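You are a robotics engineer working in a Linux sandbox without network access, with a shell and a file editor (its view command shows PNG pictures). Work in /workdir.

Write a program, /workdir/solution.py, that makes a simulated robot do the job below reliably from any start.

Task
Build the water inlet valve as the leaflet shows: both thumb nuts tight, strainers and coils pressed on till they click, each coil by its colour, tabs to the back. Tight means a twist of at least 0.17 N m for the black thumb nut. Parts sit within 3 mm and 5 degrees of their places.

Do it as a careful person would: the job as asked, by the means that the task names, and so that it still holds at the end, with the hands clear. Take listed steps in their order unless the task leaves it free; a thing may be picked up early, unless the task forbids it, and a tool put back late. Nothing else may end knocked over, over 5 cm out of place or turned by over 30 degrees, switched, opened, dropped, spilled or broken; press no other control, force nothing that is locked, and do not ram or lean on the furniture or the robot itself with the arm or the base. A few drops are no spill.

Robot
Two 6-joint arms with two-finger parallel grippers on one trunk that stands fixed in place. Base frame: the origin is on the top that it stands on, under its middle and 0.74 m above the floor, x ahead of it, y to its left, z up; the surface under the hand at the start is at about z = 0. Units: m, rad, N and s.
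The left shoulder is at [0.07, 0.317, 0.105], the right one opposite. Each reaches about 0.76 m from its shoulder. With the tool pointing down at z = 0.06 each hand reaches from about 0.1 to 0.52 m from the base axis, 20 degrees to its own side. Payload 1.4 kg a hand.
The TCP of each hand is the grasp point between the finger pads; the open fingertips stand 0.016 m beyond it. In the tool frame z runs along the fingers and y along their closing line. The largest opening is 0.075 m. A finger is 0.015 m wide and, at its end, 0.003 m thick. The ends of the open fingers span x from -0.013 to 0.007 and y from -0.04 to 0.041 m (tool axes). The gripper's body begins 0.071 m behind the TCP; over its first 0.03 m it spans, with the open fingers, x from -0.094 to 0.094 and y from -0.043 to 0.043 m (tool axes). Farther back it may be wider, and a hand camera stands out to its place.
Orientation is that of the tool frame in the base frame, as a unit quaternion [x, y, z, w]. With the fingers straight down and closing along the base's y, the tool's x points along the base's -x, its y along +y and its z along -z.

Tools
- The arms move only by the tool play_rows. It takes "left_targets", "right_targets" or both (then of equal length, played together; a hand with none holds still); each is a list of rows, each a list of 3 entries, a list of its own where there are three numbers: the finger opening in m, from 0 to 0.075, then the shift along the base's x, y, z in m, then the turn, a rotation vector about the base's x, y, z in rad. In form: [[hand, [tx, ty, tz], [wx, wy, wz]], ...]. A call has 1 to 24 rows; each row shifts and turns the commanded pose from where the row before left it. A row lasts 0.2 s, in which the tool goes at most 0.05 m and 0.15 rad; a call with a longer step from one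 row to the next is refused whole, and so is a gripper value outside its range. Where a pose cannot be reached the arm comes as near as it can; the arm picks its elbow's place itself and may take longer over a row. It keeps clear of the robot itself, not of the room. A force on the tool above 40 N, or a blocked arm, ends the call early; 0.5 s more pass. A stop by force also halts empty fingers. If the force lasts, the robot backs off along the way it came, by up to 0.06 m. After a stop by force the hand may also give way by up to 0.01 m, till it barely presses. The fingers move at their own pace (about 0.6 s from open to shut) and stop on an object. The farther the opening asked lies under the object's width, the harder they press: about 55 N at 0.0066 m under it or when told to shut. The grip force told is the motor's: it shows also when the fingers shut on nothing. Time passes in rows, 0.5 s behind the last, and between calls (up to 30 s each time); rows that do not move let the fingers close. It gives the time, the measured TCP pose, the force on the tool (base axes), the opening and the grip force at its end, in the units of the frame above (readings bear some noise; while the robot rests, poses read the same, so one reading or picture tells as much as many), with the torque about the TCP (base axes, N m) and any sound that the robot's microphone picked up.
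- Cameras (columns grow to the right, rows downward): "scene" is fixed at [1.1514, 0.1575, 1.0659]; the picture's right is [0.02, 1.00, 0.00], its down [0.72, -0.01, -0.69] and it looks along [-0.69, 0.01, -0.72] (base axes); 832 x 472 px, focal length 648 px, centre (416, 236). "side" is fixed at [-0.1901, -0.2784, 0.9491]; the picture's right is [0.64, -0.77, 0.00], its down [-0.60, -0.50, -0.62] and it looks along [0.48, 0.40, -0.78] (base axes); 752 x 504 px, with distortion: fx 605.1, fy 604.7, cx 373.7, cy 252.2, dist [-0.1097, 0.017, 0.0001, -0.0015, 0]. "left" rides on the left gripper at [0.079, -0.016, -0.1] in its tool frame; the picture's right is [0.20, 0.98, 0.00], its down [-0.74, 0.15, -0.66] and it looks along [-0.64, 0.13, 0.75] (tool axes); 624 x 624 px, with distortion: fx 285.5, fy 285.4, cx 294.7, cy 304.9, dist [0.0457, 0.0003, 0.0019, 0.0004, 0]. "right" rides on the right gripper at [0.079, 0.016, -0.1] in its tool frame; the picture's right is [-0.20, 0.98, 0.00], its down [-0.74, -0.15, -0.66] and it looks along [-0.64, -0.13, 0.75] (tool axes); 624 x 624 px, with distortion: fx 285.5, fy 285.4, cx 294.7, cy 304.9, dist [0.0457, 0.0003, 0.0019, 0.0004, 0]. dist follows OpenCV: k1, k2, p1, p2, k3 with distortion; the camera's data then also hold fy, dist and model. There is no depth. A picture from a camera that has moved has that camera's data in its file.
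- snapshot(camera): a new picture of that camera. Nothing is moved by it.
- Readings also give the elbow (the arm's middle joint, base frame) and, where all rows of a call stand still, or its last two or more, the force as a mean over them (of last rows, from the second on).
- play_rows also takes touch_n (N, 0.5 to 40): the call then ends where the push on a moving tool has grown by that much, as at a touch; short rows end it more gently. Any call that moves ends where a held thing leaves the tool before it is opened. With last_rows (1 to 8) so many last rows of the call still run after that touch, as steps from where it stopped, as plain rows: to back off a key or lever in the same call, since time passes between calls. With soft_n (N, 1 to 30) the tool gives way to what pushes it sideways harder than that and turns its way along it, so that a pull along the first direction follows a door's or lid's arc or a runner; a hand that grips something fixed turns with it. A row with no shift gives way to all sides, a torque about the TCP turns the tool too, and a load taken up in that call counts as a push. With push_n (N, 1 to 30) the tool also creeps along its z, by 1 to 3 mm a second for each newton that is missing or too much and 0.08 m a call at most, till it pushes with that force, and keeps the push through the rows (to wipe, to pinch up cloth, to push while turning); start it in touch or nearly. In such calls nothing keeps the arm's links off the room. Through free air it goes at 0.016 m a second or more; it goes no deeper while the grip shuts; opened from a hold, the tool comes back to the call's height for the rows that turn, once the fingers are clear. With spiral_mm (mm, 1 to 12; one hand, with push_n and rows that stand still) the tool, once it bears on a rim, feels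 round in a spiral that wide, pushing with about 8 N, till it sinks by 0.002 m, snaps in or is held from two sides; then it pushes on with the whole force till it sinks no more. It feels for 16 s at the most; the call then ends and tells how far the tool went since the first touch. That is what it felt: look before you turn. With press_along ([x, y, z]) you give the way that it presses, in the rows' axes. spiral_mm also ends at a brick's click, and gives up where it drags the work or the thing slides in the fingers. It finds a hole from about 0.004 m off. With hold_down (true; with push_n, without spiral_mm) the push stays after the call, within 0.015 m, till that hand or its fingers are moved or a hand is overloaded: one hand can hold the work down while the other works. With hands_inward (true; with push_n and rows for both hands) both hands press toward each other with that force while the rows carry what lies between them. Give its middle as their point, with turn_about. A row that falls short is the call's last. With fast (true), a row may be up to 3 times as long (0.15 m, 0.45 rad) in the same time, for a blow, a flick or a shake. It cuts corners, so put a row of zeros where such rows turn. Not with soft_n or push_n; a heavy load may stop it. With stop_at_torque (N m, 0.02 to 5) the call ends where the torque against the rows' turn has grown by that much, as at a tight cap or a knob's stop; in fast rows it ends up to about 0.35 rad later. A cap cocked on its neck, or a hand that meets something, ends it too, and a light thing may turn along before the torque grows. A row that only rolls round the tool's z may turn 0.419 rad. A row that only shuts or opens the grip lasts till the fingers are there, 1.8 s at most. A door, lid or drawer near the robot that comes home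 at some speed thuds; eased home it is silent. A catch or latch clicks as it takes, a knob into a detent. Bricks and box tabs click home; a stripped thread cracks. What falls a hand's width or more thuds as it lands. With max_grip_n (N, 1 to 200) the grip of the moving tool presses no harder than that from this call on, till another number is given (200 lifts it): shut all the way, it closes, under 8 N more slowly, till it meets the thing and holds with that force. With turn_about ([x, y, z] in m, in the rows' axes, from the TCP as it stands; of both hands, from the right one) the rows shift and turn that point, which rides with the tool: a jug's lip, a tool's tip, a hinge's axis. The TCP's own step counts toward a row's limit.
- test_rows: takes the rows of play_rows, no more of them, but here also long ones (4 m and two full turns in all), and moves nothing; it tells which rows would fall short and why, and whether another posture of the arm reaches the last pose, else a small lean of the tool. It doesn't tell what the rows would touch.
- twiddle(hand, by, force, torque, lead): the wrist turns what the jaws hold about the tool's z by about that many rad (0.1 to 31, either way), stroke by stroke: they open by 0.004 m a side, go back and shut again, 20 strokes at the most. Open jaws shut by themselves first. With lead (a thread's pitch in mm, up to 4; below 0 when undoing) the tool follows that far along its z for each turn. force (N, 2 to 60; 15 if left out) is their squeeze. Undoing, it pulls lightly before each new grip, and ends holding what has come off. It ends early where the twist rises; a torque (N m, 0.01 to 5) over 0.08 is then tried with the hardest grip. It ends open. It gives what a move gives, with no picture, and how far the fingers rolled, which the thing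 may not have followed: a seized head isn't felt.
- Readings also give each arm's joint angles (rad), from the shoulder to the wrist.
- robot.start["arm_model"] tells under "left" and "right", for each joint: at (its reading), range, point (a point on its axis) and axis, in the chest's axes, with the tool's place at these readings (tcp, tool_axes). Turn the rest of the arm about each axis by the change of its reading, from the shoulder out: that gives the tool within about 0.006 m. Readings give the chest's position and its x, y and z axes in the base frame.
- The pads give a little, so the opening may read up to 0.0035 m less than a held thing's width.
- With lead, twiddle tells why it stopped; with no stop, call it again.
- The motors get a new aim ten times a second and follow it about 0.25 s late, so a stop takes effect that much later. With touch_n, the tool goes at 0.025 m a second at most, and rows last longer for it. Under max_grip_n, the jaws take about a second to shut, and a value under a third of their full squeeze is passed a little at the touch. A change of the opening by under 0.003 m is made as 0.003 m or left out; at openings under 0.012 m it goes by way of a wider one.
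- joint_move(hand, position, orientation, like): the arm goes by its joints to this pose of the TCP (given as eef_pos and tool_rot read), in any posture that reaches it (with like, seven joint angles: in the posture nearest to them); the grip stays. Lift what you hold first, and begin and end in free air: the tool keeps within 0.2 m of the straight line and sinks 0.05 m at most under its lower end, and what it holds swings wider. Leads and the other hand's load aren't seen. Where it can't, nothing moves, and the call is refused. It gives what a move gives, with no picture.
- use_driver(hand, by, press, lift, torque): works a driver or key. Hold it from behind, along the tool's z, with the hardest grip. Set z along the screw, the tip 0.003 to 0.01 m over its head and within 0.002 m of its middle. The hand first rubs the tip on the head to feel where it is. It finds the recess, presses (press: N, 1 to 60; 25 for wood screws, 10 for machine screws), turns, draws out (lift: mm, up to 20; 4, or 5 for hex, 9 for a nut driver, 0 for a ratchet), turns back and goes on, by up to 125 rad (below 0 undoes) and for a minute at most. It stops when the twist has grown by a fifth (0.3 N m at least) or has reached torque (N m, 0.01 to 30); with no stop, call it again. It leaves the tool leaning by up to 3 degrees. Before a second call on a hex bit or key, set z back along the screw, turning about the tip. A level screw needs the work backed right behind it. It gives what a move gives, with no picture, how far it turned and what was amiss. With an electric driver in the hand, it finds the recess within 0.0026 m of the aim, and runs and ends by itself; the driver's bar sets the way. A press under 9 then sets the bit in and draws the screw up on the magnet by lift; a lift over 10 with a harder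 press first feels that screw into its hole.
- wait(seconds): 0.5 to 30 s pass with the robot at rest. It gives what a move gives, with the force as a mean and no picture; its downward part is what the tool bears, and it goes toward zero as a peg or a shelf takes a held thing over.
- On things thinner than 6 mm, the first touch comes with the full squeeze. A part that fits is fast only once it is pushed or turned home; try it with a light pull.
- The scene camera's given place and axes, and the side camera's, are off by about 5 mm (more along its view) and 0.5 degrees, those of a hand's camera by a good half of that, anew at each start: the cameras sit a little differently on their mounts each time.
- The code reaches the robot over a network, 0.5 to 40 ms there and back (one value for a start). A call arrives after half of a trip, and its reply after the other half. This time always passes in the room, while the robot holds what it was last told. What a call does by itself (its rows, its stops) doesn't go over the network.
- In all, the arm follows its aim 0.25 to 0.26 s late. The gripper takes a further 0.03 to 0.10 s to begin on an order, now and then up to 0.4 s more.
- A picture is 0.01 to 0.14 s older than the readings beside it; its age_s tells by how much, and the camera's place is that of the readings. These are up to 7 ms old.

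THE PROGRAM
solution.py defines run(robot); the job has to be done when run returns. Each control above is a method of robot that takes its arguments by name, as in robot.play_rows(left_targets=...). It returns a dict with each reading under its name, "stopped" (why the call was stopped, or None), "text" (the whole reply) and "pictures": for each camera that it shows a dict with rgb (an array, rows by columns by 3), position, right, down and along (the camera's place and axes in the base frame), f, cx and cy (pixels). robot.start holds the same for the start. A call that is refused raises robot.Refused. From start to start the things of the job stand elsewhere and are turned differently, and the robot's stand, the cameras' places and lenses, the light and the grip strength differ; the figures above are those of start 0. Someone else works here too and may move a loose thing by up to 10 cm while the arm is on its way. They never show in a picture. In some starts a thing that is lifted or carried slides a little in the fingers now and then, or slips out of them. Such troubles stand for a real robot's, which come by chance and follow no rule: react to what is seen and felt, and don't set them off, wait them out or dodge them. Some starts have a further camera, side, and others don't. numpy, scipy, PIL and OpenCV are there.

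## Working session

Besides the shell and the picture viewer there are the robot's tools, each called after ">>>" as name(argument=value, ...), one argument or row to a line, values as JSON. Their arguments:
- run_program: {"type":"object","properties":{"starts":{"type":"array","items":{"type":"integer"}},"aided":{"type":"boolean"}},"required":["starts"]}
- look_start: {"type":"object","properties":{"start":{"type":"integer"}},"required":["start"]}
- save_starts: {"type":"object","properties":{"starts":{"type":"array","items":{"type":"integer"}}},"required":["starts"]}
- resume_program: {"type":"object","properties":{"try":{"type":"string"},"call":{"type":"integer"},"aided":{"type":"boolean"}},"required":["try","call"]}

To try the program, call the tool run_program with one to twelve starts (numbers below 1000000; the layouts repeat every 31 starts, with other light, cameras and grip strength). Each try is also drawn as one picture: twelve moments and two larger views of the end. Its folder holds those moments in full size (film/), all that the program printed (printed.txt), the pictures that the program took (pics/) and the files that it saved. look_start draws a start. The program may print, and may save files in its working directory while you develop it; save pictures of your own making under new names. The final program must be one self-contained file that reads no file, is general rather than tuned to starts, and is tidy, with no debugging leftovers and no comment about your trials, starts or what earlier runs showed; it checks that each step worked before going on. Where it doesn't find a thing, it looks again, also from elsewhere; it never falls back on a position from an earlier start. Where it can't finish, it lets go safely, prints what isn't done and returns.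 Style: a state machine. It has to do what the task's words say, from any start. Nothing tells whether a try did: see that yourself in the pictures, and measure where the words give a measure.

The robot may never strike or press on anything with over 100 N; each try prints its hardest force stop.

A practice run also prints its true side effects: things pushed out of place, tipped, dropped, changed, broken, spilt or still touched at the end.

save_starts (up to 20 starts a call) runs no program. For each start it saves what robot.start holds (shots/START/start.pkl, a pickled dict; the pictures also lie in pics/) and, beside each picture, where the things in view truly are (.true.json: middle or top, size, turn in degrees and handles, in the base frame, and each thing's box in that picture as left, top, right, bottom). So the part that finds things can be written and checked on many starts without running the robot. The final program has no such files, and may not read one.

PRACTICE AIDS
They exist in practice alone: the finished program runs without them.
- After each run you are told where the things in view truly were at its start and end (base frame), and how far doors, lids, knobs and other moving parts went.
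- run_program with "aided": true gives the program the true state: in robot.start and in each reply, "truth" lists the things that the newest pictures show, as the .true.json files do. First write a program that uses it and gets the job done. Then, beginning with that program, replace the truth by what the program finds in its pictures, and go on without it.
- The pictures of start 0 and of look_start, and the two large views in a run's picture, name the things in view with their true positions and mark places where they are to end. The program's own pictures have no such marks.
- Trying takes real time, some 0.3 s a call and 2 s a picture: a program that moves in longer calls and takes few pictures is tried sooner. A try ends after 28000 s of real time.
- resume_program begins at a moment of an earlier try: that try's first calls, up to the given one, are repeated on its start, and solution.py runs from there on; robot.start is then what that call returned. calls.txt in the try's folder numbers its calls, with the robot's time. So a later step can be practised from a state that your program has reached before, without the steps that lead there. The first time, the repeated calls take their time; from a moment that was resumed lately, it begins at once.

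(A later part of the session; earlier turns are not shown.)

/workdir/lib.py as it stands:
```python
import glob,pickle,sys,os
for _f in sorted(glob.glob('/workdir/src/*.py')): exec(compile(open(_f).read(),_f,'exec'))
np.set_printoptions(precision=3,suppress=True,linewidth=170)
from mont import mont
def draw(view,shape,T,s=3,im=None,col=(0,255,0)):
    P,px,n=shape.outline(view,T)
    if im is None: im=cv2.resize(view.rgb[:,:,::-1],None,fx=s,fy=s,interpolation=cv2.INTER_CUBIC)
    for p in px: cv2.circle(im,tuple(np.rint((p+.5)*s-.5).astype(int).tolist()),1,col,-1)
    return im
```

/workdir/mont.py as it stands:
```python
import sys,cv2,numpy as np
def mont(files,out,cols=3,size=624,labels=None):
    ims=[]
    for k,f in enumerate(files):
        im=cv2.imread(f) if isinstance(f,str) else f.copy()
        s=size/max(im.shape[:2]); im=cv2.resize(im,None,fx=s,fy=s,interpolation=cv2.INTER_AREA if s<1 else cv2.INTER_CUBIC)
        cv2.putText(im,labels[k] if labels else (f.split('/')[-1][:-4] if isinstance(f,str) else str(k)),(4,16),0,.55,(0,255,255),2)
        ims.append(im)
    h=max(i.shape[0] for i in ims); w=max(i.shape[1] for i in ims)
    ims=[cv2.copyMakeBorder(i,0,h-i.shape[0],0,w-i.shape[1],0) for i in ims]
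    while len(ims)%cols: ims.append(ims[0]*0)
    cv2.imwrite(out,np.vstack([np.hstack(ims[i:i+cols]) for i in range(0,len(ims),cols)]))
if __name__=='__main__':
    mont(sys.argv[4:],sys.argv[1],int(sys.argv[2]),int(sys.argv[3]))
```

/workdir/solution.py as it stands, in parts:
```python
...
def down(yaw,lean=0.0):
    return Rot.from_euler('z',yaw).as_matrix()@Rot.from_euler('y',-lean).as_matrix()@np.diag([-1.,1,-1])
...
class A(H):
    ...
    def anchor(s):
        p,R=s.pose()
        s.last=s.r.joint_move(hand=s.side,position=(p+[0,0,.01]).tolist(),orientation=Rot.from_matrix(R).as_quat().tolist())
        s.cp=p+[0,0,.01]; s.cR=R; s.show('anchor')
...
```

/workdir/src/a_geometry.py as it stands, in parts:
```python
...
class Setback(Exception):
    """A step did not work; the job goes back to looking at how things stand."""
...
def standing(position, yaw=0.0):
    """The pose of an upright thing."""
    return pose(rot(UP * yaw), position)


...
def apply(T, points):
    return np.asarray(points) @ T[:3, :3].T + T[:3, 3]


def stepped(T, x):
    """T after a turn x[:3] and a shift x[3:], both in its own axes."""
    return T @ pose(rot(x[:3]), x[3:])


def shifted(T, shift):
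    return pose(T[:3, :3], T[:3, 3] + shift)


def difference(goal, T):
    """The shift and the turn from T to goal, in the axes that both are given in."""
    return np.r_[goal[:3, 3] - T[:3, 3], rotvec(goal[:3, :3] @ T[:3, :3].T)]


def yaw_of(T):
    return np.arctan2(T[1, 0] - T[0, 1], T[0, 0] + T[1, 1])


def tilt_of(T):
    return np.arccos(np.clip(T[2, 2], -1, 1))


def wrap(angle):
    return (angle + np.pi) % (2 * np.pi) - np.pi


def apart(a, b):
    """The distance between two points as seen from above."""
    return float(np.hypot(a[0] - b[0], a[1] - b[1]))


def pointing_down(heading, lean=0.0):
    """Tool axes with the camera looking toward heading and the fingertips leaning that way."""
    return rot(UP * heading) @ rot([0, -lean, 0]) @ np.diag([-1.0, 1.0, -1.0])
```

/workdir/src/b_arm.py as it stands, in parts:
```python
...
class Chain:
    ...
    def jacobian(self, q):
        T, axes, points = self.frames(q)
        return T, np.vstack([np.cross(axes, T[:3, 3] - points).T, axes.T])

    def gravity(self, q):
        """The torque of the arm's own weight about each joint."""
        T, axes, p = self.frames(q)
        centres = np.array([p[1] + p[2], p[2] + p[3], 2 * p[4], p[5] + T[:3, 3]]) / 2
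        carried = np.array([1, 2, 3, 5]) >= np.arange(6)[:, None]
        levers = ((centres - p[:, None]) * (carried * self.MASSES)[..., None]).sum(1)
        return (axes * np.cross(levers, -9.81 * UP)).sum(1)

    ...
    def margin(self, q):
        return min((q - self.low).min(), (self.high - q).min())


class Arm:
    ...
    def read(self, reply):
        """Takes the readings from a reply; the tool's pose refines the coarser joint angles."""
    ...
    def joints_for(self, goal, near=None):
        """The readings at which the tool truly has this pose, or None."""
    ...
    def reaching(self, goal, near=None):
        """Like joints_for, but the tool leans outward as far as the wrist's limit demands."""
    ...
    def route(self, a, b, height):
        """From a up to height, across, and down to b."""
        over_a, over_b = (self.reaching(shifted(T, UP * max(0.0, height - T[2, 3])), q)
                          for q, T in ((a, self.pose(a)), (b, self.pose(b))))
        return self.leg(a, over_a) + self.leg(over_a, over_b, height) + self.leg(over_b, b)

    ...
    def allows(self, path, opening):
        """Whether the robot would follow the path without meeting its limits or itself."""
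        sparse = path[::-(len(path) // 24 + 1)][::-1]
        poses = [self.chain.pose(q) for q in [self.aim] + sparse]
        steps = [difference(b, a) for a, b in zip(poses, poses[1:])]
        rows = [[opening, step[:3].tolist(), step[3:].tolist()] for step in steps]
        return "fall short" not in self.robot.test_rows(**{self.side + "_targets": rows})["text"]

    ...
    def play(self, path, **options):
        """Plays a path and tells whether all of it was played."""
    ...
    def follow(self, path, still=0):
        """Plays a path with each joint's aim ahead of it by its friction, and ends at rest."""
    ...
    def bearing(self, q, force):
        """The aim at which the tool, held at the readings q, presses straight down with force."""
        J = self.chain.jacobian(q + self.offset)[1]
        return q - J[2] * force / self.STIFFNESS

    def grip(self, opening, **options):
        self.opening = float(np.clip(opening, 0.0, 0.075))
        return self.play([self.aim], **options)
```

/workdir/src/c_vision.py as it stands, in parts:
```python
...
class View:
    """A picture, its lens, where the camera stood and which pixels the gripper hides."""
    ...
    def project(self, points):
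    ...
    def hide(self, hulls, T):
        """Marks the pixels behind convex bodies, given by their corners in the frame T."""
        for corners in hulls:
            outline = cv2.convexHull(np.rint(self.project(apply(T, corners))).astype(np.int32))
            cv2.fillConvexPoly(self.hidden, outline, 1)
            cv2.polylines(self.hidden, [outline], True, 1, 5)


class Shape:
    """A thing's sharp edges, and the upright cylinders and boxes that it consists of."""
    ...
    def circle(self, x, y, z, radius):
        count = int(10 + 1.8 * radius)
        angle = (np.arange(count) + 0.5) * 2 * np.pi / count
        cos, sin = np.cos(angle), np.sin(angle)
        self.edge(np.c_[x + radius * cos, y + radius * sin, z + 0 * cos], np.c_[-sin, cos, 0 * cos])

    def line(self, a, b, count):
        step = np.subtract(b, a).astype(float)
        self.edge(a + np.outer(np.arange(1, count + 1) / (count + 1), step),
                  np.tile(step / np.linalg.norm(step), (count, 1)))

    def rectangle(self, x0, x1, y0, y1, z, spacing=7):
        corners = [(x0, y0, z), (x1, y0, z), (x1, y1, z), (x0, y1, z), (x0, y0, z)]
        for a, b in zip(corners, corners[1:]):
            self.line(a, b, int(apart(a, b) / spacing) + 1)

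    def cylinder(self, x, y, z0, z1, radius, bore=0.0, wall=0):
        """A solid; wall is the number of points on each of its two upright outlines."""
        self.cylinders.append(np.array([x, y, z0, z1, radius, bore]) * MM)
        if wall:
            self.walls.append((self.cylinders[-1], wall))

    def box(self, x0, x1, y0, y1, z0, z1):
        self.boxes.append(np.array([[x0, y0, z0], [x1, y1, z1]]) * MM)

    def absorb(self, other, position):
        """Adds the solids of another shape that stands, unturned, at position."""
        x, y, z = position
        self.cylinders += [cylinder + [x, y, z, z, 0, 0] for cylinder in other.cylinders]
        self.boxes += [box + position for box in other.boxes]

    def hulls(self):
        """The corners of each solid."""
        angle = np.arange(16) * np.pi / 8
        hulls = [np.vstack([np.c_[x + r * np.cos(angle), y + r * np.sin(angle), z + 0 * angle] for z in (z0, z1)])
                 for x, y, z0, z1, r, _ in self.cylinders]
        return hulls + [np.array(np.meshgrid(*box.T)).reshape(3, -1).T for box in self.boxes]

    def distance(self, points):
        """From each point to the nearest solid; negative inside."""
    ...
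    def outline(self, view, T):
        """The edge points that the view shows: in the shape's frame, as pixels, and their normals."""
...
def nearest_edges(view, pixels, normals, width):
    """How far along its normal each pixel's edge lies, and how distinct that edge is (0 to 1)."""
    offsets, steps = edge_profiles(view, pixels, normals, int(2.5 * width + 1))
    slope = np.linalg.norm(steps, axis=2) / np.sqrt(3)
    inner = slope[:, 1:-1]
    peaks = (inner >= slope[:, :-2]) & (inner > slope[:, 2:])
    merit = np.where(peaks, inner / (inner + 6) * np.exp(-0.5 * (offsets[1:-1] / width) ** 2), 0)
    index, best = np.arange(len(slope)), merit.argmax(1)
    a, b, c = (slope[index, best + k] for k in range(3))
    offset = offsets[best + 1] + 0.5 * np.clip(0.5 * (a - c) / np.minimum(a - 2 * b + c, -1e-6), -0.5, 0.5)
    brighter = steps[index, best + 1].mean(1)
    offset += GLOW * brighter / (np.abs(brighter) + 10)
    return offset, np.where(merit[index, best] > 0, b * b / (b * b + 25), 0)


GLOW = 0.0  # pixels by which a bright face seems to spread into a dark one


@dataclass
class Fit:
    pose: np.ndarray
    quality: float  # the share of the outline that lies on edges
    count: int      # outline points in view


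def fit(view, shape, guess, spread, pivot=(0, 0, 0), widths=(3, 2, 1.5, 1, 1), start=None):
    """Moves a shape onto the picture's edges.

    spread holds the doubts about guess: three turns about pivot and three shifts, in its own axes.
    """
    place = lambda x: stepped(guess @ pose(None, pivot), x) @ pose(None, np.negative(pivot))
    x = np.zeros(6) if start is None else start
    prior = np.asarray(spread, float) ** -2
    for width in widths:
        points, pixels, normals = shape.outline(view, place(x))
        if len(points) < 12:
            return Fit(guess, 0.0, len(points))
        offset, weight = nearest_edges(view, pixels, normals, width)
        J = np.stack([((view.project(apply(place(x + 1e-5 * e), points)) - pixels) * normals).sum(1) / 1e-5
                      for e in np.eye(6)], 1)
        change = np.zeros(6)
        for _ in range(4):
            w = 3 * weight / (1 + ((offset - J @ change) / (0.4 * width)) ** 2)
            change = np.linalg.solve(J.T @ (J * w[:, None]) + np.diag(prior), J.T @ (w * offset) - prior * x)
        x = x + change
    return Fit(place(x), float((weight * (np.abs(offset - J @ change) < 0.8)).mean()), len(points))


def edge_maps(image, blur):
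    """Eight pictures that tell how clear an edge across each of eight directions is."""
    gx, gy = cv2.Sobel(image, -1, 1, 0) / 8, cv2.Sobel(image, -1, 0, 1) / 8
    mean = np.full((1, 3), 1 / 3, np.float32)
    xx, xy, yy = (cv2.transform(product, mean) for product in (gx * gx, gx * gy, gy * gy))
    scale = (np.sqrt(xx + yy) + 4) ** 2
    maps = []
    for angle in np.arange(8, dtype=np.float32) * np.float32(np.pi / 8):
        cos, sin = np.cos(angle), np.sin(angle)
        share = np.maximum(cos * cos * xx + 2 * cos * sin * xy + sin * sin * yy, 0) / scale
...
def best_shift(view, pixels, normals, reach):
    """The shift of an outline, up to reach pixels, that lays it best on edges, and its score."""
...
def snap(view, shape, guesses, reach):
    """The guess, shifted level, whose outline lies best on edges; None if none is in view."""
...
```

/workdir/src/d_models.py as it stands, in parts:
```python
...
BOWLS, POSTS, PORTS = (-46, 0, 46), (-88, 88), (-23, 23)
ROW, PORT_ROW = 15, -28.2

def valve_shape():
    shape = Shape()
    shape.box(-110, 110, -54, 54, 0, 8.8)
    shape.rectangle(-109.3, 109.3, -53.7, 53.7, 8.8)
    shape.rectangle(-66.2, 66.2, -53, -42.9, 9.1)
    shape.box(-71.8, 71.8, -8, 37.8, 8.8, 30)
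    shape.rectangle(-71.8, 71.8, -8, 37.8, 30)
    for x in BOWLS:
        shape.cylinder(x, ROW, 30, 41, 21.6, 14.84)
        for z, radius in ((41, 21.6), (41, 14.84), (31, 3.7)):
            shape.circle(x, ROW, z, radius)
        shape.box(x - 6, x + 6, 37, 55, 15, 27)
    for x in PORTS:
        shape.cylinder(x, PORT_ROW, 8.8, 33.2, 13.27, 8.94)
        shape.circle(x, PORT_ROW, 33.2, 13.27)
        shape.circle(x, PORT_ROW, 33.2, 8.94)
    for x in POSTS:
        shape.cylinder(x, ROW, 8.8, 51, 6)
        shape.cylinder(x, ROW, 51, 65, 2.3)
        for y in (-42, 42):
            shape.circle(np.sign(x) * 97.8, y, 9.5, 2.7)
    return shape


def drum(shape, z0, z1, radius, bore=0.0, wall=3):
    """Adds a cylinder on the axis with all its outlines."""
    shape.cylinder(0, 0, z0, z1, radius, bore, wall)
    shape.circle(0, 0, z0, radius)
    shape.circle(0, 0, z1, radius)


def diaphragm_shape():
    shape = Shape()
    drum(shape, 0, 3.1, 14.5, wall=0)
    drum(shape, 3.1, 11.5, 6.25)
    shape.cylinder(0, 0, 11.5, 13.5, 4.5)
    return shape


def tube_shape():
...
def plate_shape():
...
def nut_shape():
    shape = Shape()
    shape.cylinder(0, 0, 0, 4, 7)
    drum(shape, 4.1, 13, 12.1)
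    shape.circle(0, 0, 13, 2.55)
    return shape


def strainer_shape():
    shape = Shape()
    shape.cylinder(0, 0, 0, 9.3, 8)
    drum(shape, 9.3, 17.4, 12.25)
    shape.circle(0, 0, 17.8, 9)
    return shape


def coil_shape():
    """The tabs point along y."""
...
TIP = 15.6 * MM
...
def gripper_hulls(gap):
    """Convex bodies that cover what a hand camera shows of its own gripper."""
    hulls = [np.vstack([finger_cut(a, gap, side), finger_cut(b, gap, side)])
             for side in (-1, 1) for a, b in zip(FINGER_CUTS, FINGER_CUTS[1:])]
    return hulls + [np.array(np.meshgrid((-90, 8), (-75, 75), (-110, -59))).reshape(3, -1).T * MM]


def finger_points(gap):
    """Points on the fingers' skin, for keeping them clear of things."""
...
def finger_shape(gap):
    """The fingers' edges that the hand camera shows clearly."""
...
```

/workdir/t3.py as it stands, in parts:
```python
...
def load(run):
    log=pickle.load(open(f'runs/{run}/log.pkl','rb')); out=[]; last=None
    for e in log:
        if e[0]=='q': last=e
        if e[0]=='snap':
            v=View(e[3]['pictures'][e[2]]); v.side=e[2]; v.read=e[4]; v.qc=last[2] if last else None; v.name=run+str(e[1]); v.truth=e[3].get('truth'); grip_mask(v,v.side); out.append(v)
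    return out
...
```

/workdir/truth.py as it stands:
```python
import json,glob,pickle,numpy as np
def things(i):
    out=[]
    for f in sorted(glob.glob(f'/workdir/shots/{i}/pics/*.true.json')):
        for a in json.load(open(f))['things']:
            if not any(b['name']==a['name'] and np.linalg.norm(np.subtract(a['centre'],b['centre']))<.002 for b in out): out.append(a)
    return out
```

```bash
cd /workdir && python3 - <<'E'
import re
p='src/c_vision.py'; s=open(p).read()
s=s.replace('''    brighter = steps[index, best + 1].mean(1)
    offset += GLOW * brighter / (np.abs(brighter) + 10)
''','').replace('''GLOW = 0.0  # pixels by which a bright face seems to spread into a dark one


''','')
open(p,'w').write(s)
p='src/d_models.py'; s=open(p).read()
a=s.index('def valve_shape'); b=s.index('def drum')
s=s[:a]+'''def valve_shape():
    shape = Shape()
    shape.box(-110, 110, -54, 54, 0, 9.8)
    shape.rectangle(-109.3, 109.3, -53.7, 53.7, 9.8)
    shape.rectangle(-66.2, 66.2, -53, -42.9, 10.1)
    shape.box(-71.8, 71.8, -8, 37.8, 9.8, 31)
    shape.rectangle(-71.8, 71.8, -8, 37.8, 31)
    for x in BOWLS:
        shape.cylinder(x, ROW, 31, 42, 21.6, 14.84)
        for z, radius in ((42, 21.6), (42, 14.84), (32, 3.7)):
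            shape.circle(x, ROW, z, radius)
        shape.box(x - 6, x + 6, 37, 55, 16, 28)
    for x in PORTS:
        shape.cylinder(x, PORT_ROW, 9.8, 34.2, 13.27, 8.94)
        shape.circle(x, PORT_ROW, 34.2, 13.27)
        shape.circle(x, PORT_ROW, 34.2, 8.94)
    for x in POSTS:
        shape.cylinder(x, ROW, 9.8, 49, 6)
        shape.cylinder(x, ROW, 49, 65, 2.3)
        for y in (-42, 42):
            shape.circle(np.sign(x) * 97.8, y, 10.5, 2.7)
    return shape


'''+s[b:]
s+='''@dataclass
class Kind:
    """What there is to know about handling one kind of part."""
    name: str
    shape: Shape
    width: float         # between the fingers
    tips: float          # height of the fingertips over the part's foot while it is held
    top: float           # the part's height
    reach: float         # its farthest point from its axis
    mouth: float         # height of its foot over the table where it begins to go into its seat
    seated: float        # and where it is home
    grips: tuple = None  # headings of the tool against the part; any, if it is round
    turns: tuple = None  # turns of the part against the valve that are right; any, if it is round
    fasten: str = "lay"  # "lay", "press" or "screw"

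    def __post_init__(self):
        for length in ("width", "tips", "top", "reach", "mouth", "seated"):
            setattr(self, length, getattr(self, length) * MM)


ALL_ROUND = np.arange(24) * 15 * DEG
COIL_GRIPS = tuple((middle + aside) * DEG for middle in (-90, 90) for aside in (0, -15, 15, -28, 28))

DIAPHRAGM = Kind("diaphragm", diaphragm_shape(), 12.5, 5.3, 13.5, 14.5, 42, 32)
TUBE = Kind("guide tube", tube_shape(), 12, 24, 46, 14.5, 42, 35)
PLATE = Kind("clamp plate", plate_shape(), 38, 0.8, 4, 104, 81, 49, (0, np.pi), (0, np.pi))
NUT = Kind("thumb nut", nut_shape(), 24.5, 4.5, 13, 12.5, 65, 53, fasten="screw")
STRAINER = Kind("strainer", strainer_shape(), 24.5, 11, 18, 12.5, 34.2, 25, fasten="press")
RED, WHITE, BLUE = COILS = [Kind(colour + " coil", coil_shape(), 32, 14.5, 29, 32, 81, 53, COIL_GRIPS, (0,), "press")
                            for colour in ("red", "white", "blue")]
KINDS = [DIAPHRAGM, TUBE, PLATE, NUT, STRAINER] + COILS

# The leaflet's steps in their order: which part goes where.
LEAFLET = ([(DIAPHRAGM, x, ROW) for x in BOWLS] + [(TUBE, x, ROW) for x in BOWLS] + [(PLATE, 0, ROW)]
           + [(NUT, x, ROW) for x in POSTS] + [(STRAINER, x, PORT_ROW) for x in PORTS]
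           + [(coil, x, ROW) for coil, x in zip(COILS, BOWLS)])


'''
s=s.replace('@dataclass\nclass Kind','@dataclass(eq=False)\nclass Kind')
open(p,'w').write(s)
E
cat > src/f_bench.py <<'E'
# ------------------------------------------------------------------ what is known about the bench

@dataclass(eq=False)
class Part:
    """A loose part where it was last seen."""
    kind: Kind
    pose: np.ndarray
    spurned: list = field(default_factory=list)  # grasps that did not work on it

    @property
    def position(self):
        return self.pose[:3, 3]


@dataclass(eq=False)
class Seat:
    """A place on the valve for one part."""
    kind: Kind
    position: np.ndarray
    done: bool = False
    setbacks: int = 0

    def pose(self, turn=0.0, height=None):
        """The part's pose in the valve's frame: home, or with its foot at that height."""
        return standing([*self.position[:2], self.position[2] if height is None else height], turn)

    def __str__(self):
        return f"{self.kind.name} at {self.position[0] / MM:+.0f} mm"


class Bench:
    """The arms, the valve and the loose parts, and the looking that keeps them up to date."""

    TRAVEL = 0.135  # height of the TCP at which an empty hand clears everything

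    def __init__(self, robot):
        self.robot = robot
        self.arms = [Arm(robot, side) for side in ("left", "right")]
        self.builder = self.helper = self.active = None
        self.valve = None
        self.parts = []
        self.seats = [Seat(kind, np.array([x * MM, y * MM, kind.seated])) for kind, x, y in LEAFLET]

    def assembly(self):
        """The valve's shape with all that has been put on it."""
        shape = valve_shape()
        for seat in self.seats:
            if seat.done:
                shape.absorb(seat.kind.shape, seat.position)
        return shape

    def clearance(self, points, but=None):
        """The least distance from the points to the valve and the loose parts."""
        things = [(self.assembly(), self.valve)] + [(p.kind.shape, p.pose) for p in self.parts if p is not but]
        middle = points.mean(0)
        return min([shape.distance(apply(inv(T), points)).min() for shape, T in things
                    if apart(T[:3, 3], middle) < 0.26], default=1.0)

    # Moving about.

    def park(self, arm):
        azimuth = np.sign(arm.base[1]) * 0.6
        position = arm.base + 0.27 * np.array([np.cos(azimuth), np.sin(azimuth), 0]) + UP * 0.15
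        self.travel(arm, arm.reaching(pose(pointing_down(azimuth, 0.1), position)))
        self.active = None

    def use(self, arm):
        """Only one arm at a time is away from its parking place."""
        if self.active not in (None, arm):
            self.park(self.active)
        self.active = arm

    def travel(self, arm, goal, height=TRAVEL, still=0):
        if not arm.follow(arm.route(arm.q, goal, height), still):
            raise Setback(f"the {arm.side} arm was stopped on its way")

    # Pictures.

    def picture(self, arm):
        view = View(self.robot.snapshot(camera=arm.side)["pictures"][arm.side])
        view.joints, view.tool = arm.link, arm.pose()
        view.camera = view.tool @ arm.mount
        view.hide(gripper_hulls(arm.gap), view.tool)
        return view

    def calibrate_mount(self, arm, picture):
        """Finds from the fingers' outline how the camera truly sits on the gripper."""
        view, shape = View(picture), finger_shape(arm.gap)
        tool = arm.read_pose
        _, pixels, normals = shape.outline(view, tool)
        shift = best_shift(view, pixels, normals, 14)[0] / view.focal * 0.13
        mount = inv(tool) @ view.camera
        found = fit(view, shape, tool, [0.004] * 3 + [2 * MM] * 3, mount[:3, 3], (5, 4, 3, 2, 2, 1.5, 1, 1),
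                    np.r_[0, 0, 0, mount[:3, :2] @ shift])
        arm.mount = inv(found.pose) @ view.camera if found.quality > 0.5 else mount
        return found.quality > 0.5

    def lock_valve(self, view, guess, rough=False):
        """The valve's pose as this view shows it, or None."""
        shape = self.assembly()
        doubt = np.array([1 * DEG] * 3 + [4 * MM] * 3) * (4 if rough else 1)
        if not rough:
            found = fit(view, shape, guess, doubt, widths=(4, 3, 2, 1.5, 1, 1))
            if found.quality > 0.62 and found.count > 60:
                return found.pose
        guesses = [shifted(stepped(guess, [0, 0, turn * DEG, 0, 0, 0]), (guess[:3, 3] - view.camera[:3, 3]) * farther)
                   for turn in (-8, -4, 0, 4, 8) for farther in ((-0.07, 0, 0.07) if rough else (0,))]
        guess = snap(view, shape, guesses, 60 if rough else 30)
        if guess is not None:
            found = fit(view, shape, guess, doubt, widths=(5, 4, 4, 3, 3, 2, 2, 1.5, 1, 1))
            if found.quality > 0.55 and found.count > 60:
                return found.pose
        return None

    def valve_viewpoints(self, arm, target):
        """Arm postures, well apart from each other, from which the camera shows the target."""
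        toward = arm.azimuth(target)
        probe = View(self.robot.start["pictures"][arm.side])
        found = []
        for radius in (0.21, 0.27, 0.33):
            for aside in (-0.7, -0.35, 0, 0.35, 0.7):
                for turn in (-1.4, -0.9, -0.45, 0, 0.45, 0.9, 1.4):
                    for height, lean in ((0.125, 0.0), (0.17, 0.2)):
                        azimuth = toward + aside
                        position = arm.base + [radius * np.cos(azimuth), radius * np.sin(azimuth), height]
                        tool = pose(pointing_down(azimuth + turn, lean), position)
                        probe.camera = tool @ arm.mount
                        column, row = probe.project(target)
                        if 0.17 < position[0] < 0.37 and 140 < column < 460 and 100 < row < 250:
                            q = arm.joints_for(tool)
                            if q is not None and arm.chain.margin(q) > 0.05:
                                found.append((apart(probe.camera[:3, 3], target), q))
        chosen = [q for _, q in sorted(found, key=lambda entry: entry[0])[:1]]
        while found and len(chosen) < 8:
            novelty = lambda entry: min(np.linalg.norm((entry[1] - q) * [2, 2, 1, 1, 1, 0.7]) for q in chosen) - entry[0]
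            chosen.append(max(found, key=novelty)[1])
        return chosen

    def calibrate_joints(self, arm, guess):
        """Finds the joints' offsets from views of the valve, which lies flat and still."""
        self.use(arm)
        views, sightings = [], []
        for q in self.valve_viewpoints(arm, guess[:3, 3] + UP * 0.03):
            self.travel(arm, q, still=3)
            view = self.picture(arm)
            seen = self.lock_valve(view, guess, rough=True)
            if seen is None:
                if not sightings and len(views) >= 1:
                    return None
                views.append(view)
                continue
            views.append(view)
            sightings.append((arm.link + arm.FLEX * arm.chain.gravity(arm.link), inv(view.tool) @ seen))
            guess, misfit = self.solve_offsets(arm, sightings, seen)
            if misfit > 3:
                sightings = sightings[-1:]
                guess, _ = self.solve_offsets(arm, sightings, seen)
            if len(sightings) == 5:
                break
        if len(sightings) < 2:
            return None
        if self.valve is not None:
            arm.stand = self.valve @ inv(guess) @ arm.stand
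        for view in views:
            view.tool = arm.pose(view.joints)
            view.camera = view.tool @ arm.mount
        return guess, views

    @staticmethod
    def solve_offsets(arm, sightings, guess):
        """Sets the arm's offsets; gives the valve's pose and the worst misfit in millimetres."""
        def misfits(x):
            valve = standing([x[6], x[7], x[8]], x[9])
            errors = [difference(valve @ inv(seen), arm.chain.pose(q + x[:6])) for q, seen in sightings]
            return np.array(errors) * [1e3, 1e3, 1e3, 200, 200, 200]

        prior = np.r_[1e3, [20] * 5, 0, 0, 700, 0]
        x = least_squares(lambda x: np.r_[misfits(x).ravel(), prior * x],
                          np.r_[arm.offset, guess[:2, 3], 0, yaw_of(guess)], max_nfev=10).x
        arm.offset, arm.stand = x[:6], pose(None, -UP * x[8])
        return standing([x[6], x[7], 0], x[9]), np.abs(misfits(x)).max()


E
cat > src/g_hands.py <<'E'
# ----------------------------------------------------------------------------------- handling

SPARE = 20 * MM    # how much wider than a part the fingers open to take it
LOOK = 22 * MM     # how far above a part's top the fingertips wait while the camera looks at it


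@dataclass
class Grasp:
    """How an arm takes a part: the tool's heading against the part, and its lean."""
    arm: Arm
    kind: Kind
    heading: float
    lean: float = 0.0
    cost: float = 0.0

    def tool(self, tips=None):
        """The tool's pose in the part's frame."""
        R = pointing_down(self.heading, self.lean)
        tips = self.kind.tips if tips is None else tips
        return pose(R, UP * (tips + 4 * MM) - R[:, 2] * (TIP - 4 * MM))


class Planner:
    """Chooses grasps and wrist turns that the arms can reach and that keep the fingers clear."""

    def __init__(self, bench):
        self.bench = bench

    def cost(self, arm, tool, gap, but=None, rise=0.0):
        """How awkward a tool pose is; None if it can't be had, also when raised by rise."""
        q = arm.joints_for(tool)
        if q is None or arm.chain.margin(q) < 0.07:
            return None
        if rise:
            q = arm.joints_for(shifted(tool, UP * rise), q)
            if q is None or arm.chain.margin(q) < 0.04:
                return None
        room = self.bench.clearance(apply(tool, finger_points(gap)), but)
        if room < 1.5 * MM:
            return None
        return 0.15 * abs(q[5]) + 3 * max(0.0, 0.25 - arm.chain.margin(q)) + max(0.0, 8 - room / MM) / 4

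    def picks(self, arm, part, leans=(0.0,)):
        kind, yaw = part.kind, yaw_of(part.pose)
        grasps = []
        for heading in ALL_ROUND if kind.grips is None else kind.grips:
            for lean in leans:
                grasp = Grasp(arm, kind, heading, lean)
                cost = self.cost(arm, standing(part.position, yaw) @ grasp.tool(), kind.width + SPARE, part, 0.012)
                tried = any(g.arm is arm and abs(wrap(g.heading - heading)) < 0.4 and abs(g.lean - lean) < 0.1
                            for g in part.spurned)
                if cost is not None:
                    askew = 0 if kind.grips is None else abs(np.sin(2 * heading))
                    grasp.cost = cost + 2 * abs(lean) + 0.4 * askew + 3 * tried
                    grasps.append(grasp)
        return sorted(grasps, key=lambda grasp: grasp.cost)

    def fitting(self, grasp, seat):
        """The least awkward turn for a part so held to go into its seat: (cost, turn), or None."""
        kind, options = grasp.kind, []
        for turn in ALL_ROUND if kind.turns is None else kind.turns:
            tool = self.bench.valve @ seat.pose(turn) @ grasp.tool()
            cost = self.cost(grasp.arm, tool, kind.width + 5 * MM, rise=kind.mouth - kind.seated + 6 * MM)
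            if cost is not None:
                along_row = abs(np.cos(turn + grasp.heading))
                options.append((cost + 0.3 * along_row, turn))
        return min(options, default=None)

    def direct(self, part, seat):
        """Upright grasps by the builder that lead straight into the seat, the best first."""
        options, fits = [], {}
        for grasp in self.picks(self.bench.builder, part):
            key = None if part.kind.grips is None else grasp.heading
            if key not in fits:
                fits[key] = self.fitting(grasp, seat)
            if fits[key] is not None:
                options.append((grasp.cost + fits[key][0], grasp))
        return sorted(options, key=lambda option: option[0])

    def feasible(self, arm, tool, gap):
        """Asks the robot whether it gets there and has some room to correct, without meeting itself."""
        self.bench.use(arm)
        try:
            goal = arm.reaching(tool)
            inward = (arm.base - tool[:3, 3]) * [1, 1, 0] / apart(arm.base, tool[:3, 3])
            room = [arm.reaching(shifted(tool, 7 * MM * way), goal)
                    for way in (inward, np.cross(UP, inward), -UP, -np.cross(UP, inward))]
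            return arm.allows(arm.route(arm.q, goal, Bench.TRAVEL)[::-2][::-1] + room, gap)
        except Setback:
            return False


class Hand:
    """An arm at work on one part."""

    def __init__(self, bench, grasp):
        self.bench, self.grasp, self.arm, self.kind = bench, grasp, grasp.arm, grasp.kind
        self.held = None   # the part's pose in the tool's frame
        self.grip_gap = 0.0

    # Taking.

    def locate(self, view, guess, reach):
        """A loose part's pose as this view shows it, or None."""
        round_part = self.kind.grips is None
        turns = (0,) if round_part else (-4, 0, 4) if self.kind is PLATE else (-10, 0, 10)
        guess = snap(view, self.kind.shape, [stepped(guess, [0, 0, t * DEG, 0, 0, 0]) for t in turns], reach)
        if guess is None:
            return None
        doubt = [0.7 * DEG, 0.7 * DEG, 1e-4 if round_part else 10 * DEG, 5 * MM, 5 * MM, 3 * MM]
        found = fit(view, self.kind.shape, guess, doubt, widths=(3, 3, 2, 2, 1.5, 1, 1))
        return found.pose if found.quality > 0.5 else None

    def grasp_pose(self, part):
        tips = self.kind.tips
        if self.kind is PLATE:
            tips = max(tips - part.position[2], -4 * MM) if part.position[2] > 8 * MM else tips
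        return standing(part.position, yaw_of(part.pose)) @ self.grasp.tool(tips)

    def approach(self, part):
        """Brings the open fingers round the part; False if it is no longer where it was."""
        arm, kind = self.arm, self.kind
        self.bench.use(arm)
        arm.opening = kind.width + SPARE
        rise = UP * (kind.top - kind.tips + LOOK)
        self.bench.travel(arm, arm.reaching(shifted(self.grasp_pose(part), rise)), still=3)
        seen = self.locate(self.bench.picture(arm), part.pose, 22)
        if seen is None:
            return False
        part.pose = seen
        above = shifted(self.grasp_pose(part), UP * 3 * MM)
        if not (arm.line(shifted(above, 0.6 * rise)) and arm.line(above, still=2)):
            raise Setback("the fingers were stopped on their way down")
        seen = self.locate(self.bench.picture(arm), part.pose, 8)
        if seen is None:
            return False
        part.pose = seen
        return True

    def take(self, part):
        arm, goal = self.arm, self.grasp_pose(part)
        arm.settle(goal, across=1.0 * MM, upward=0.7 * MM, turn=1.2 * DEG)
        error = difference(goal, arm.pose())
        if np.hypot(*error[:2]) > 3.5 * MM or abs(error[2]) > 2 * MM:
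            raise Setback(f"the fingers did not get round the {self.kind.name}")
        before = arm.pose()
        arm.grip(0.0)
        if not -4.5 * MM < arm.gap - self.kind.width < 2.5 * MM:
            raise Setback(f"the fingers did not close on the {self.kind.name}")
        self.grip_gap = arm.gap
        held = inv(before) @ part.pose
        held[1, 3] -= apply(held, self.pivot)[1]
        if self.kind is PLATE:
            held[:3, :3] = self.grasp.tool()[:3, :3].T
        self.held = held

    @property
    def pivot(self):
        """The point of the part that lies between the fingertips."""
        return UP * min(self.kind.tips + 4 * MM, self.kind.top / 2 + self.kind.tips / 2)

    # Carrying.

    def holding(self):
        return abs(self.arm.gap - self.grip_gap) < 2.5 * MM

    def carry(self, target, height):
        """Takes the part to the pose target, with its foot at least height over the table on the way."""
        arm = self.arm
        goal = arm.reaching(target @ inv(self.held))
        below = (arm.pose() @ self.held)[2, 3] - arm.pose()[2, 3]
        arrived = arm.follow(arm.route(arm.q, goal, height - below), still=3)
        if not self.holding():
            raise Setback(f"the {self.kind.name} slipped out of the fingers")
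        if not arrived:
            raise Setback(f"the {arm.side} arm was stopped on its way")

    def look_in_hand(self, view, doubt=1.0):
        """Measures how the part sits in the fingers, and hides it for what else is looked for."""
        shape, guess = self.kind.shape, view.tool @ self.held
        spread = np.array([1.0 * DEG, 1.0 * DEG, 1e-4 if self.kind.grips is None else 3 * DEG] + [1.5 * MM] * 3)
        found = fit(view, shape, guess, spread * doubt, self.pivot, (4, 3, 2, 1.5, 1, 1))
        if found.quality < 0.45:
            raise Setback(f"the {self.kind.name} does not sit in the fingers as it should")
        self.held = inv(view.tool) @ found.pose
        view.hide(shape.hulls(), found.pose)

    # Putting down.

    def bear(self, q, force, rows=3):
        """Presses straight down at the readings q, force beyond what friction takes."""
        arm = self.arm
        aim = arm.bearing(q, force)
        aim[1:3] += 0.85 * arm.FRICTION[1:3]
        return arm.play([arm.aim + (aim - arm.aim) * (k + 1) / rows for k in range(rows)] + [aim])

    def foot(self):
        return self.arm.pose() @ self.held

    def lower(self, target):
        """Lowers the part straight onto the pose target and a little beyond; gives how far it stops short."""
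        arm = self.arm
        arm.line(shifted(target, -UP * 1.5 * MM) @ inv(self.held), pace=0.15)
        return self.foot()[2, 3] - target[2, 3]

    def let_go(self, spare):
        """Eases off, opens the fingers and draws them straight up."""
        arm = self.arm
        arm.play([arm.q])
        arm.grip(self.kind.width + spare)
        self.held = None
        arm.line(shifted(arm.pose(), UP * (self.kind.top - self.kind.tips + LOOK)), pace=0.3, still=2)

    def set_down(self, target):
        self.carry(shifted(target, UP * 25 * MM), 0.075)
        self.look_in_hand(self.bench.picture(self.arm))
        self.arm.line(shifted(target, UP * 8 * MM) @ inv(self.held))
        self.arm.settle(shifted(target, UP * 7 * MM) @ inv(self.held), 4 * MM, 3 * MM, 0.7 * DEG)
        self.lower(shifted(target, -UP * MM))
        placed = self.foot()
        self.let_go(SPARE)
        return standing(placed[:3, 3], yaw_of(placed))

    # Fitting.

    def sight(self, doubt=1.0):
        """One picture tells both how the part is held and where the valve is; gives the valve's pose."""
        view = self.bench.picture(self.arm)
        self.look_in_hand(view, doubt)
        valve = self.bench.lock_valve(view, self.bench.valve)
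        if valve is None:
            raise Setback("the valve is not where it was")
        self.bench.valve = standing([*valve[:2, 3], 0], yaw_of(valve))
        return valve

    def sinking(self, depth):
        """The turn of the shoulder alone that lowers the tool by depth, and the level drift it brings."""
        way = self.arm.chain.jacobian(self.arm.link + self.arm.offset)[1][:3, 1]
        angle = -depth / way[2]
        return angle, way * angle * [1, 1, 0]

    def hover(self, mouth, gap=2.5 * MM):
        """Holds the part just over its seat's mouth so that the shoulder alone will lower it in."""
        goal = shifted(mouth, UP * gap - self.sinking(gap)[1]) @ inv(self.held)
        return self.arm.settle(goal, across=0.3 * MM, upward=0.8 * MM, turn=0.8 * DEG, tries=20)

    def enter(self, mouth, depth=3.5 * MM):
        """Lowers the part into the mouth by the shoulder alone; gives how deep it got."""
        arm = self.arm
        angle = self.sinking(self.foot()[2, 3] - mouth[2, 3] + depth)[0]
        shoulder = np.eye(6)[1]
        start = arm.q
        arm.play([start + shoulder * (arm.FRICTION[1] + angle * k / 4) for k in range(5)] +
                 [start + shoulder * (arm.FRICTION[1] + angle)])
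        return mouth[2, 3] - self.foot()[2, 3]


E
cat > dev.py <<'E'
# ---- development harness
import pickle, time, traceback
np.set_printoptions(precision=2,suppress=True,linewidth=200)
REC=[]; OUT=open('log.txt','w'); NPIC=[0]
def log(*a): print(*a,file=OUT,flush=True)
class Rec:
    def __init__(s,r): s.r=r; s.start=r.start; s.Refused=r.Refused; s.n=0; s.t=0; s.truth=r.start.get('truth',[]); REC.append(('start',{},r.start))
    def __getattr__(s,name):
        def call(**k):
            s.n+=1; rep=getattr(s.r,name)(**k); s.t=rep.get('t',s.t); c=dict(rep)
            if name=='snapshot':
                NPIC[0]+=1; s.truth=rep.get('truth',[]); c['pictures']={a:{**b,'rgb':cv2.imencode('.png',b['rgb'])[1]} for a,b in rep['pictures'].items()}
            elif name!='test_rows':
                extra=[l for l in rep['text'].split('\n') if not any(l.startswith(p) for p in('t:','left_','right_','chest','left joints allow','right joints allow','truth'))]
                if extra or rep['stopped']: log(f'   [{s.n} t={s.t}] {name}',{a:b for a,b in k.items() if 'targets' not in a},rep['stopped'],extra)
            REC.append((name,k,c)); return rep
        return call
_fit=fit; FITS=[]
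def fit(view,shape,guess,spread,*a,**k):
    f=_fit(view,shape,guess,spread,*a,**k); d=difference(f.pose,guess)
    name=next((k.name for k in KINDS if k.shape is shape),'valve' if len(shape.points)>300 else 'other')
    log(f'   fit#{NPIC[0]} {name} q={f.quality:.2f} n={f.count} at',f.pose[:3,3]*1e3,f'tilt {tilt_of(f.pose)/DEG:.1f} moved',d[:3]*1e3,d[3:]/DEG)
    FITS.append((NPIC[0],name,shape.outline(view,f.pose)[1].astype(np.float32),f.quality)); return f
_settle=Arm.settle
def settle(s,goal,*a,**k):
    n=s.robot.n; e0=difference(goal,s.pose()); ok=_settle(s,goal,*a,**k); e=difference(goal,s.pose())
    log(f'   settle {ok} calls={s.robot.n-n} from',e0[:3]*1e3,e0[3:]/DEG,'to',e[:3]*1e3,e[3:]/DEG); return ok
Arm.settle=settle
def finish(robot):
    pickle.dump((REC,FITS),open('rec.pkl','wb')); log('calls',robot.n,'pictures',NPIC[0],'t',robot.t,'cpu',time.process_time())
E
cat > x1.py <<'E'
NAMES={'black thumb nut':'thumb nut'}
def rel(R,b,name):
    v=[a for a in R.truth if a['name']=='valve body']
    if not v: return
    W=standing(v[0]['centre'][:2]+[0],v[0]['yaw']*DEG); log('   truth valve',v[0]['centre'],v[0]['yaw'])
    for a in R.truth:
        p=apply(inv(W),a['centre'])
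        if NAMES.get(a['name'],a['name'])==name and abs(p[0])<.11 and abs(p[1])<.054: log('   truth',a['name'],p*1e3,'yaw',a['yaw']-v[0]['yaw'],'tilt',a.get('tilt'))
def experiment(R):
    b=Bench(R); P=Planner(b); v=[a for a in R.truth if a['name']=='valve body'][0]; W=standing(v['centre'][:2]+[0],v['yaw']*DEG)
    known=list(R.truth)
    for a in b.arms: b.calibrate_mount(a,R.start['pictures'][a.side]); a.anchor(); b.park(a)
    b.builder,b.helper=sorted(b.arms,key=lambda a:apart(a.base,W[:3,3]))
    for a in(b.builder,b.helper):
        g,views=b.calibrate_joints(a,W if b.valve is None else b.valve)
        if b.valve is None: b.valve=g
        log('calibrated',a.side,a.offset/DEG,a.stand[:3,3]*1e3,yaw_of(a.stand)/DEG,g[:3,3]*1e3)
    X=b.valve@inv(W)
    for a in known:
        k=[k for k in KINDS if k.name==NAMES.get(a['name'],a['name'])]
        if k:
            k=k[0]; T=standing(np.array(a['centre'])-UP*k.top/2,a['yaw']*DEG)
            if k in COILS: T=stepped(T,[0,0,0,0,-.0035,0])
            b.parts.append(Part(k,X@T))
    for seat in b.seats:
        log('=====',seat,'call',R.n,'t',R.t); kind=seat.kind
        part=min([p for p in b.parts if p.kind is kind],key=lambda p:apart(p.position,b.builder.base))
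        for leg in range(2):
            opts=P.direct(part,seat); grasp=next((g for c,g in opts if P.feasible(g.arm,standing(part.position,yaw_of(part.pose))@g.tool(),kind.width+SPARE)),None); direct=grasp is not None
            if not direct:
                arm=min(b.arms,key=lambda a:apart(a.base,part.position))
                grasp=next(g for g in P.picks(arm,part,(0,-.2,.2,-.4,.4,-.6,.6)) if P.feasible(arm,standing(part.position,yaw_of(part.pose))@g.tool(),kind.width+SPARE))
            log(' grasp',grasp.arm.side,'direct',direct,'at',part.position*1e3,f'heading {grasp.heading/DEG:.0f} lean {grasp.lean} cost {grasp.cost:.2f}')
            h=Hand(b,grasp); arm=h.arm
            if not h.approach(part):
                t=[a for a in R.truth if NAMES.get(a['name'],a['name'])==kind.name]; log('NOT THERE',t); 
                t=[a for a in t if all(apart(apply(X,a['centre']),p.position)>.01 for p in b.parts) and apart(a['centre'],W[:3,3])>.1]
                part.pose=X@standing(np.array(t[0]['centre'])-UP*kind.top/2,t[0]['yaw']*DEG); assert h.approach(part)
            h.take(part); b.parts.remove(part); log(' gap',arm.gap,'held',h.held[:3,3]*1e3)
            if direct: break
            best=None
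            for y in(0,-.02,-.04):
              for yaw in ALL_ROUND if kind is not PLATE else(np.pi/2,-np.pi/2,1.3,1.85,-1.3,-1.85):
                T=standing([.15,y,0],yaw); c=P.cost(arm,T@grasp.tool(),kind.width+SPARE,rise=.012)
                if c is None or (best and c>best[0]): continue
                d=P.direct(Part(kind,T),seat) if kind.grips else [(0,0)]
                if d and(best is None or c+d[0][0]<best[0]) and P.feasible(arm,T@grasp.tool(),kind.width+SPARE): best=(c+d[0][0],T)
            part=Part(kind,h.set_down(best[1])); b.parts.append(part); log(' staged',part.position*1e3)
        turn=P.fitting(grasp,seat)[1]
        h.carry(b.valve@seat.pose(turn,kind.mouth+8*MM),.1); valve=h.sight(); mouth=valve@seat.pose(turn,kind.mouth); log(' held',h.held[:3,3]*1e3)
        for attempt in range(3):
            h.hover(mouth); arm.play([arm.aim]); valve=h.sight(); mouth=valve@seat.pose(turn,kind.mouth); log(' held',h.held[:3,3]*1e3); h.hover(mouth)
            depth=h.enter(mouth); log(f' ENTER depth {depth*1e3:.1f} off',(h.foot()-mouth)[:2,3]*1e3,'F',arm.force)
            if depth>1.5*MM or kind is NUT: break
            valve=h.sight(); mouth=valve@seat.pose(turn,kind.mouth); log(' at touch',(h.foot()-mouth)[:3,3]*1e3)
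            arm.line(shifted(mouth,UP*3*MM)@inv(h.held))
        home=valve@seat.pose(turn)
        if kind is NUT:
            h.bear(arm.q,3); log(' foot',(h.foot()-mouth)[:3,3]*1e3,'F',arm.force); h.sight(); log(' foot',(h.foot()-mouth)[:3,3]*1e3); rel(R,b,kind.name)
            for i in range(4):
                rep=R.twiddle(hand=arm.side,by=31,force=20,torque=.22,lead=.8); arm.read(rep); log(' foot',(h.foot()-mouth)[:3,3]*1e3,'gap',arm.gap,'F',arm.force,'q6',arm.q[5]); b.picture(arm); rel(R,b,kind.name)
                if rep['stopped'] or 'tight' in rep['text'] or 'rose' in rep['text']: break
            arm.aim=arm.q; arm.opening=arm.gap; h.let_go(12*MM); arm.anchor()
        else:
            short=h.lower(home); log(f' lowered short {short*1e3:.1f}',(h.foot()-home)[:2,3]*1e3,'F',arm.force)
            for F in (3,) if kind.fasten=='lay' else (5,10,15,20,25,30):
                h.bear(arm.q,F); log(f' bear {F}',(h.foot()-home)[:3,3]*1e3,f'tilt {tilt_of(h.foot())/DEG:.1f} F',arm.force)
                if 'click' in arm.heard: break
            h.let_go(6*MM)
        view=b.picture(arm); seat.done=True; valve=b.lock_valve(view,b.valve)
        if valve is not None:
            f=fit(view,kind.shape,valve@seat.pose(turn),[2*DEG,2*DEG,5*DEG if kind.grips else 1e-4,1*MM,1*MM,5*MM]); log(' CHECK',(inv(valve)@f.pose)[:3,3]*1e3)
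        rel(R,b,kind.name)
    b.park(b.builder)
def run(robot):
    R=Rec(robot)
    try: experiment(R)
    except Exception: log(traceback.format_exc()); print(traceback.format_exc()[-300:])
    finish(R)
E
cat src/*.py dev.py x1.py > solution.py; python3 -c "exec(open('solution.py').read())" && rm log.txt
cat > t23.py <<'E'
exec(open('lib.py').read())
from truth import things
import time
class Fake:
    def __init__(s,i): s.start=pickle.load(open(f'shots/{i}/start.pkl','rb'))
for i in(1,10,11,9,19):
    b=Bench(Fake(i)); v=[a for a in things(i) if a['name']=='valve body'][0]; W=standing(v['centre'][:2]+[0],v['yaw']*DEG); b.valve=W
    b.builder,b.helper=sorted(b.arms,key=lambda a:apart(a.base,W[:3,3])); P=Planner(b)
    for a in b.arms:
        t=time.time(); ok=b.calibrate_mount(a,b.robot.start['pictures'][a.side]); Q=b.valve_viewpoints(a,W[:3,3]+UP*.03); print(i,a.side,ok,a.mount[:3,3]*1e3,len(Q),len({tuple(q) for q in Q}),len(a.route(a.q,Q[0],.135)),round(time.time()-t,2))
    o=[]
    for s in b.seats:
        f=[P.fitting(Grasp(b.builder,s.kind,h),s) for h in s.kind.grips or (0,)]; o.append((sum(x is not None for x in f),min([round(float(x[0]),1) for x in f if x],default=None))); s.done=True
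    print(o)
E
python3 t23.py
```

```text
1 left True [ 78.556 -14.603 -97.149] 8 8 13 0.14Traceback (most recent call last):
  File "/workdir/t23.py", line 10, in <module>
    t=time.time(); ok=b.calibrate_mount(a,b.robot.start['pictures'][a.side]); Q=b.valve_viewpoints(a,W[:3,3]+UP*.03); print(i,a.side,ok,a.mount[:3,3]*1e3,len(Q),len({tuple(q) for q in Q}),len(a.route(a.q,Q[0],.135)),round(time.time()-t,2))
                                                                                                                                                                                                            ~^^^
IndexError: list index out of range
```

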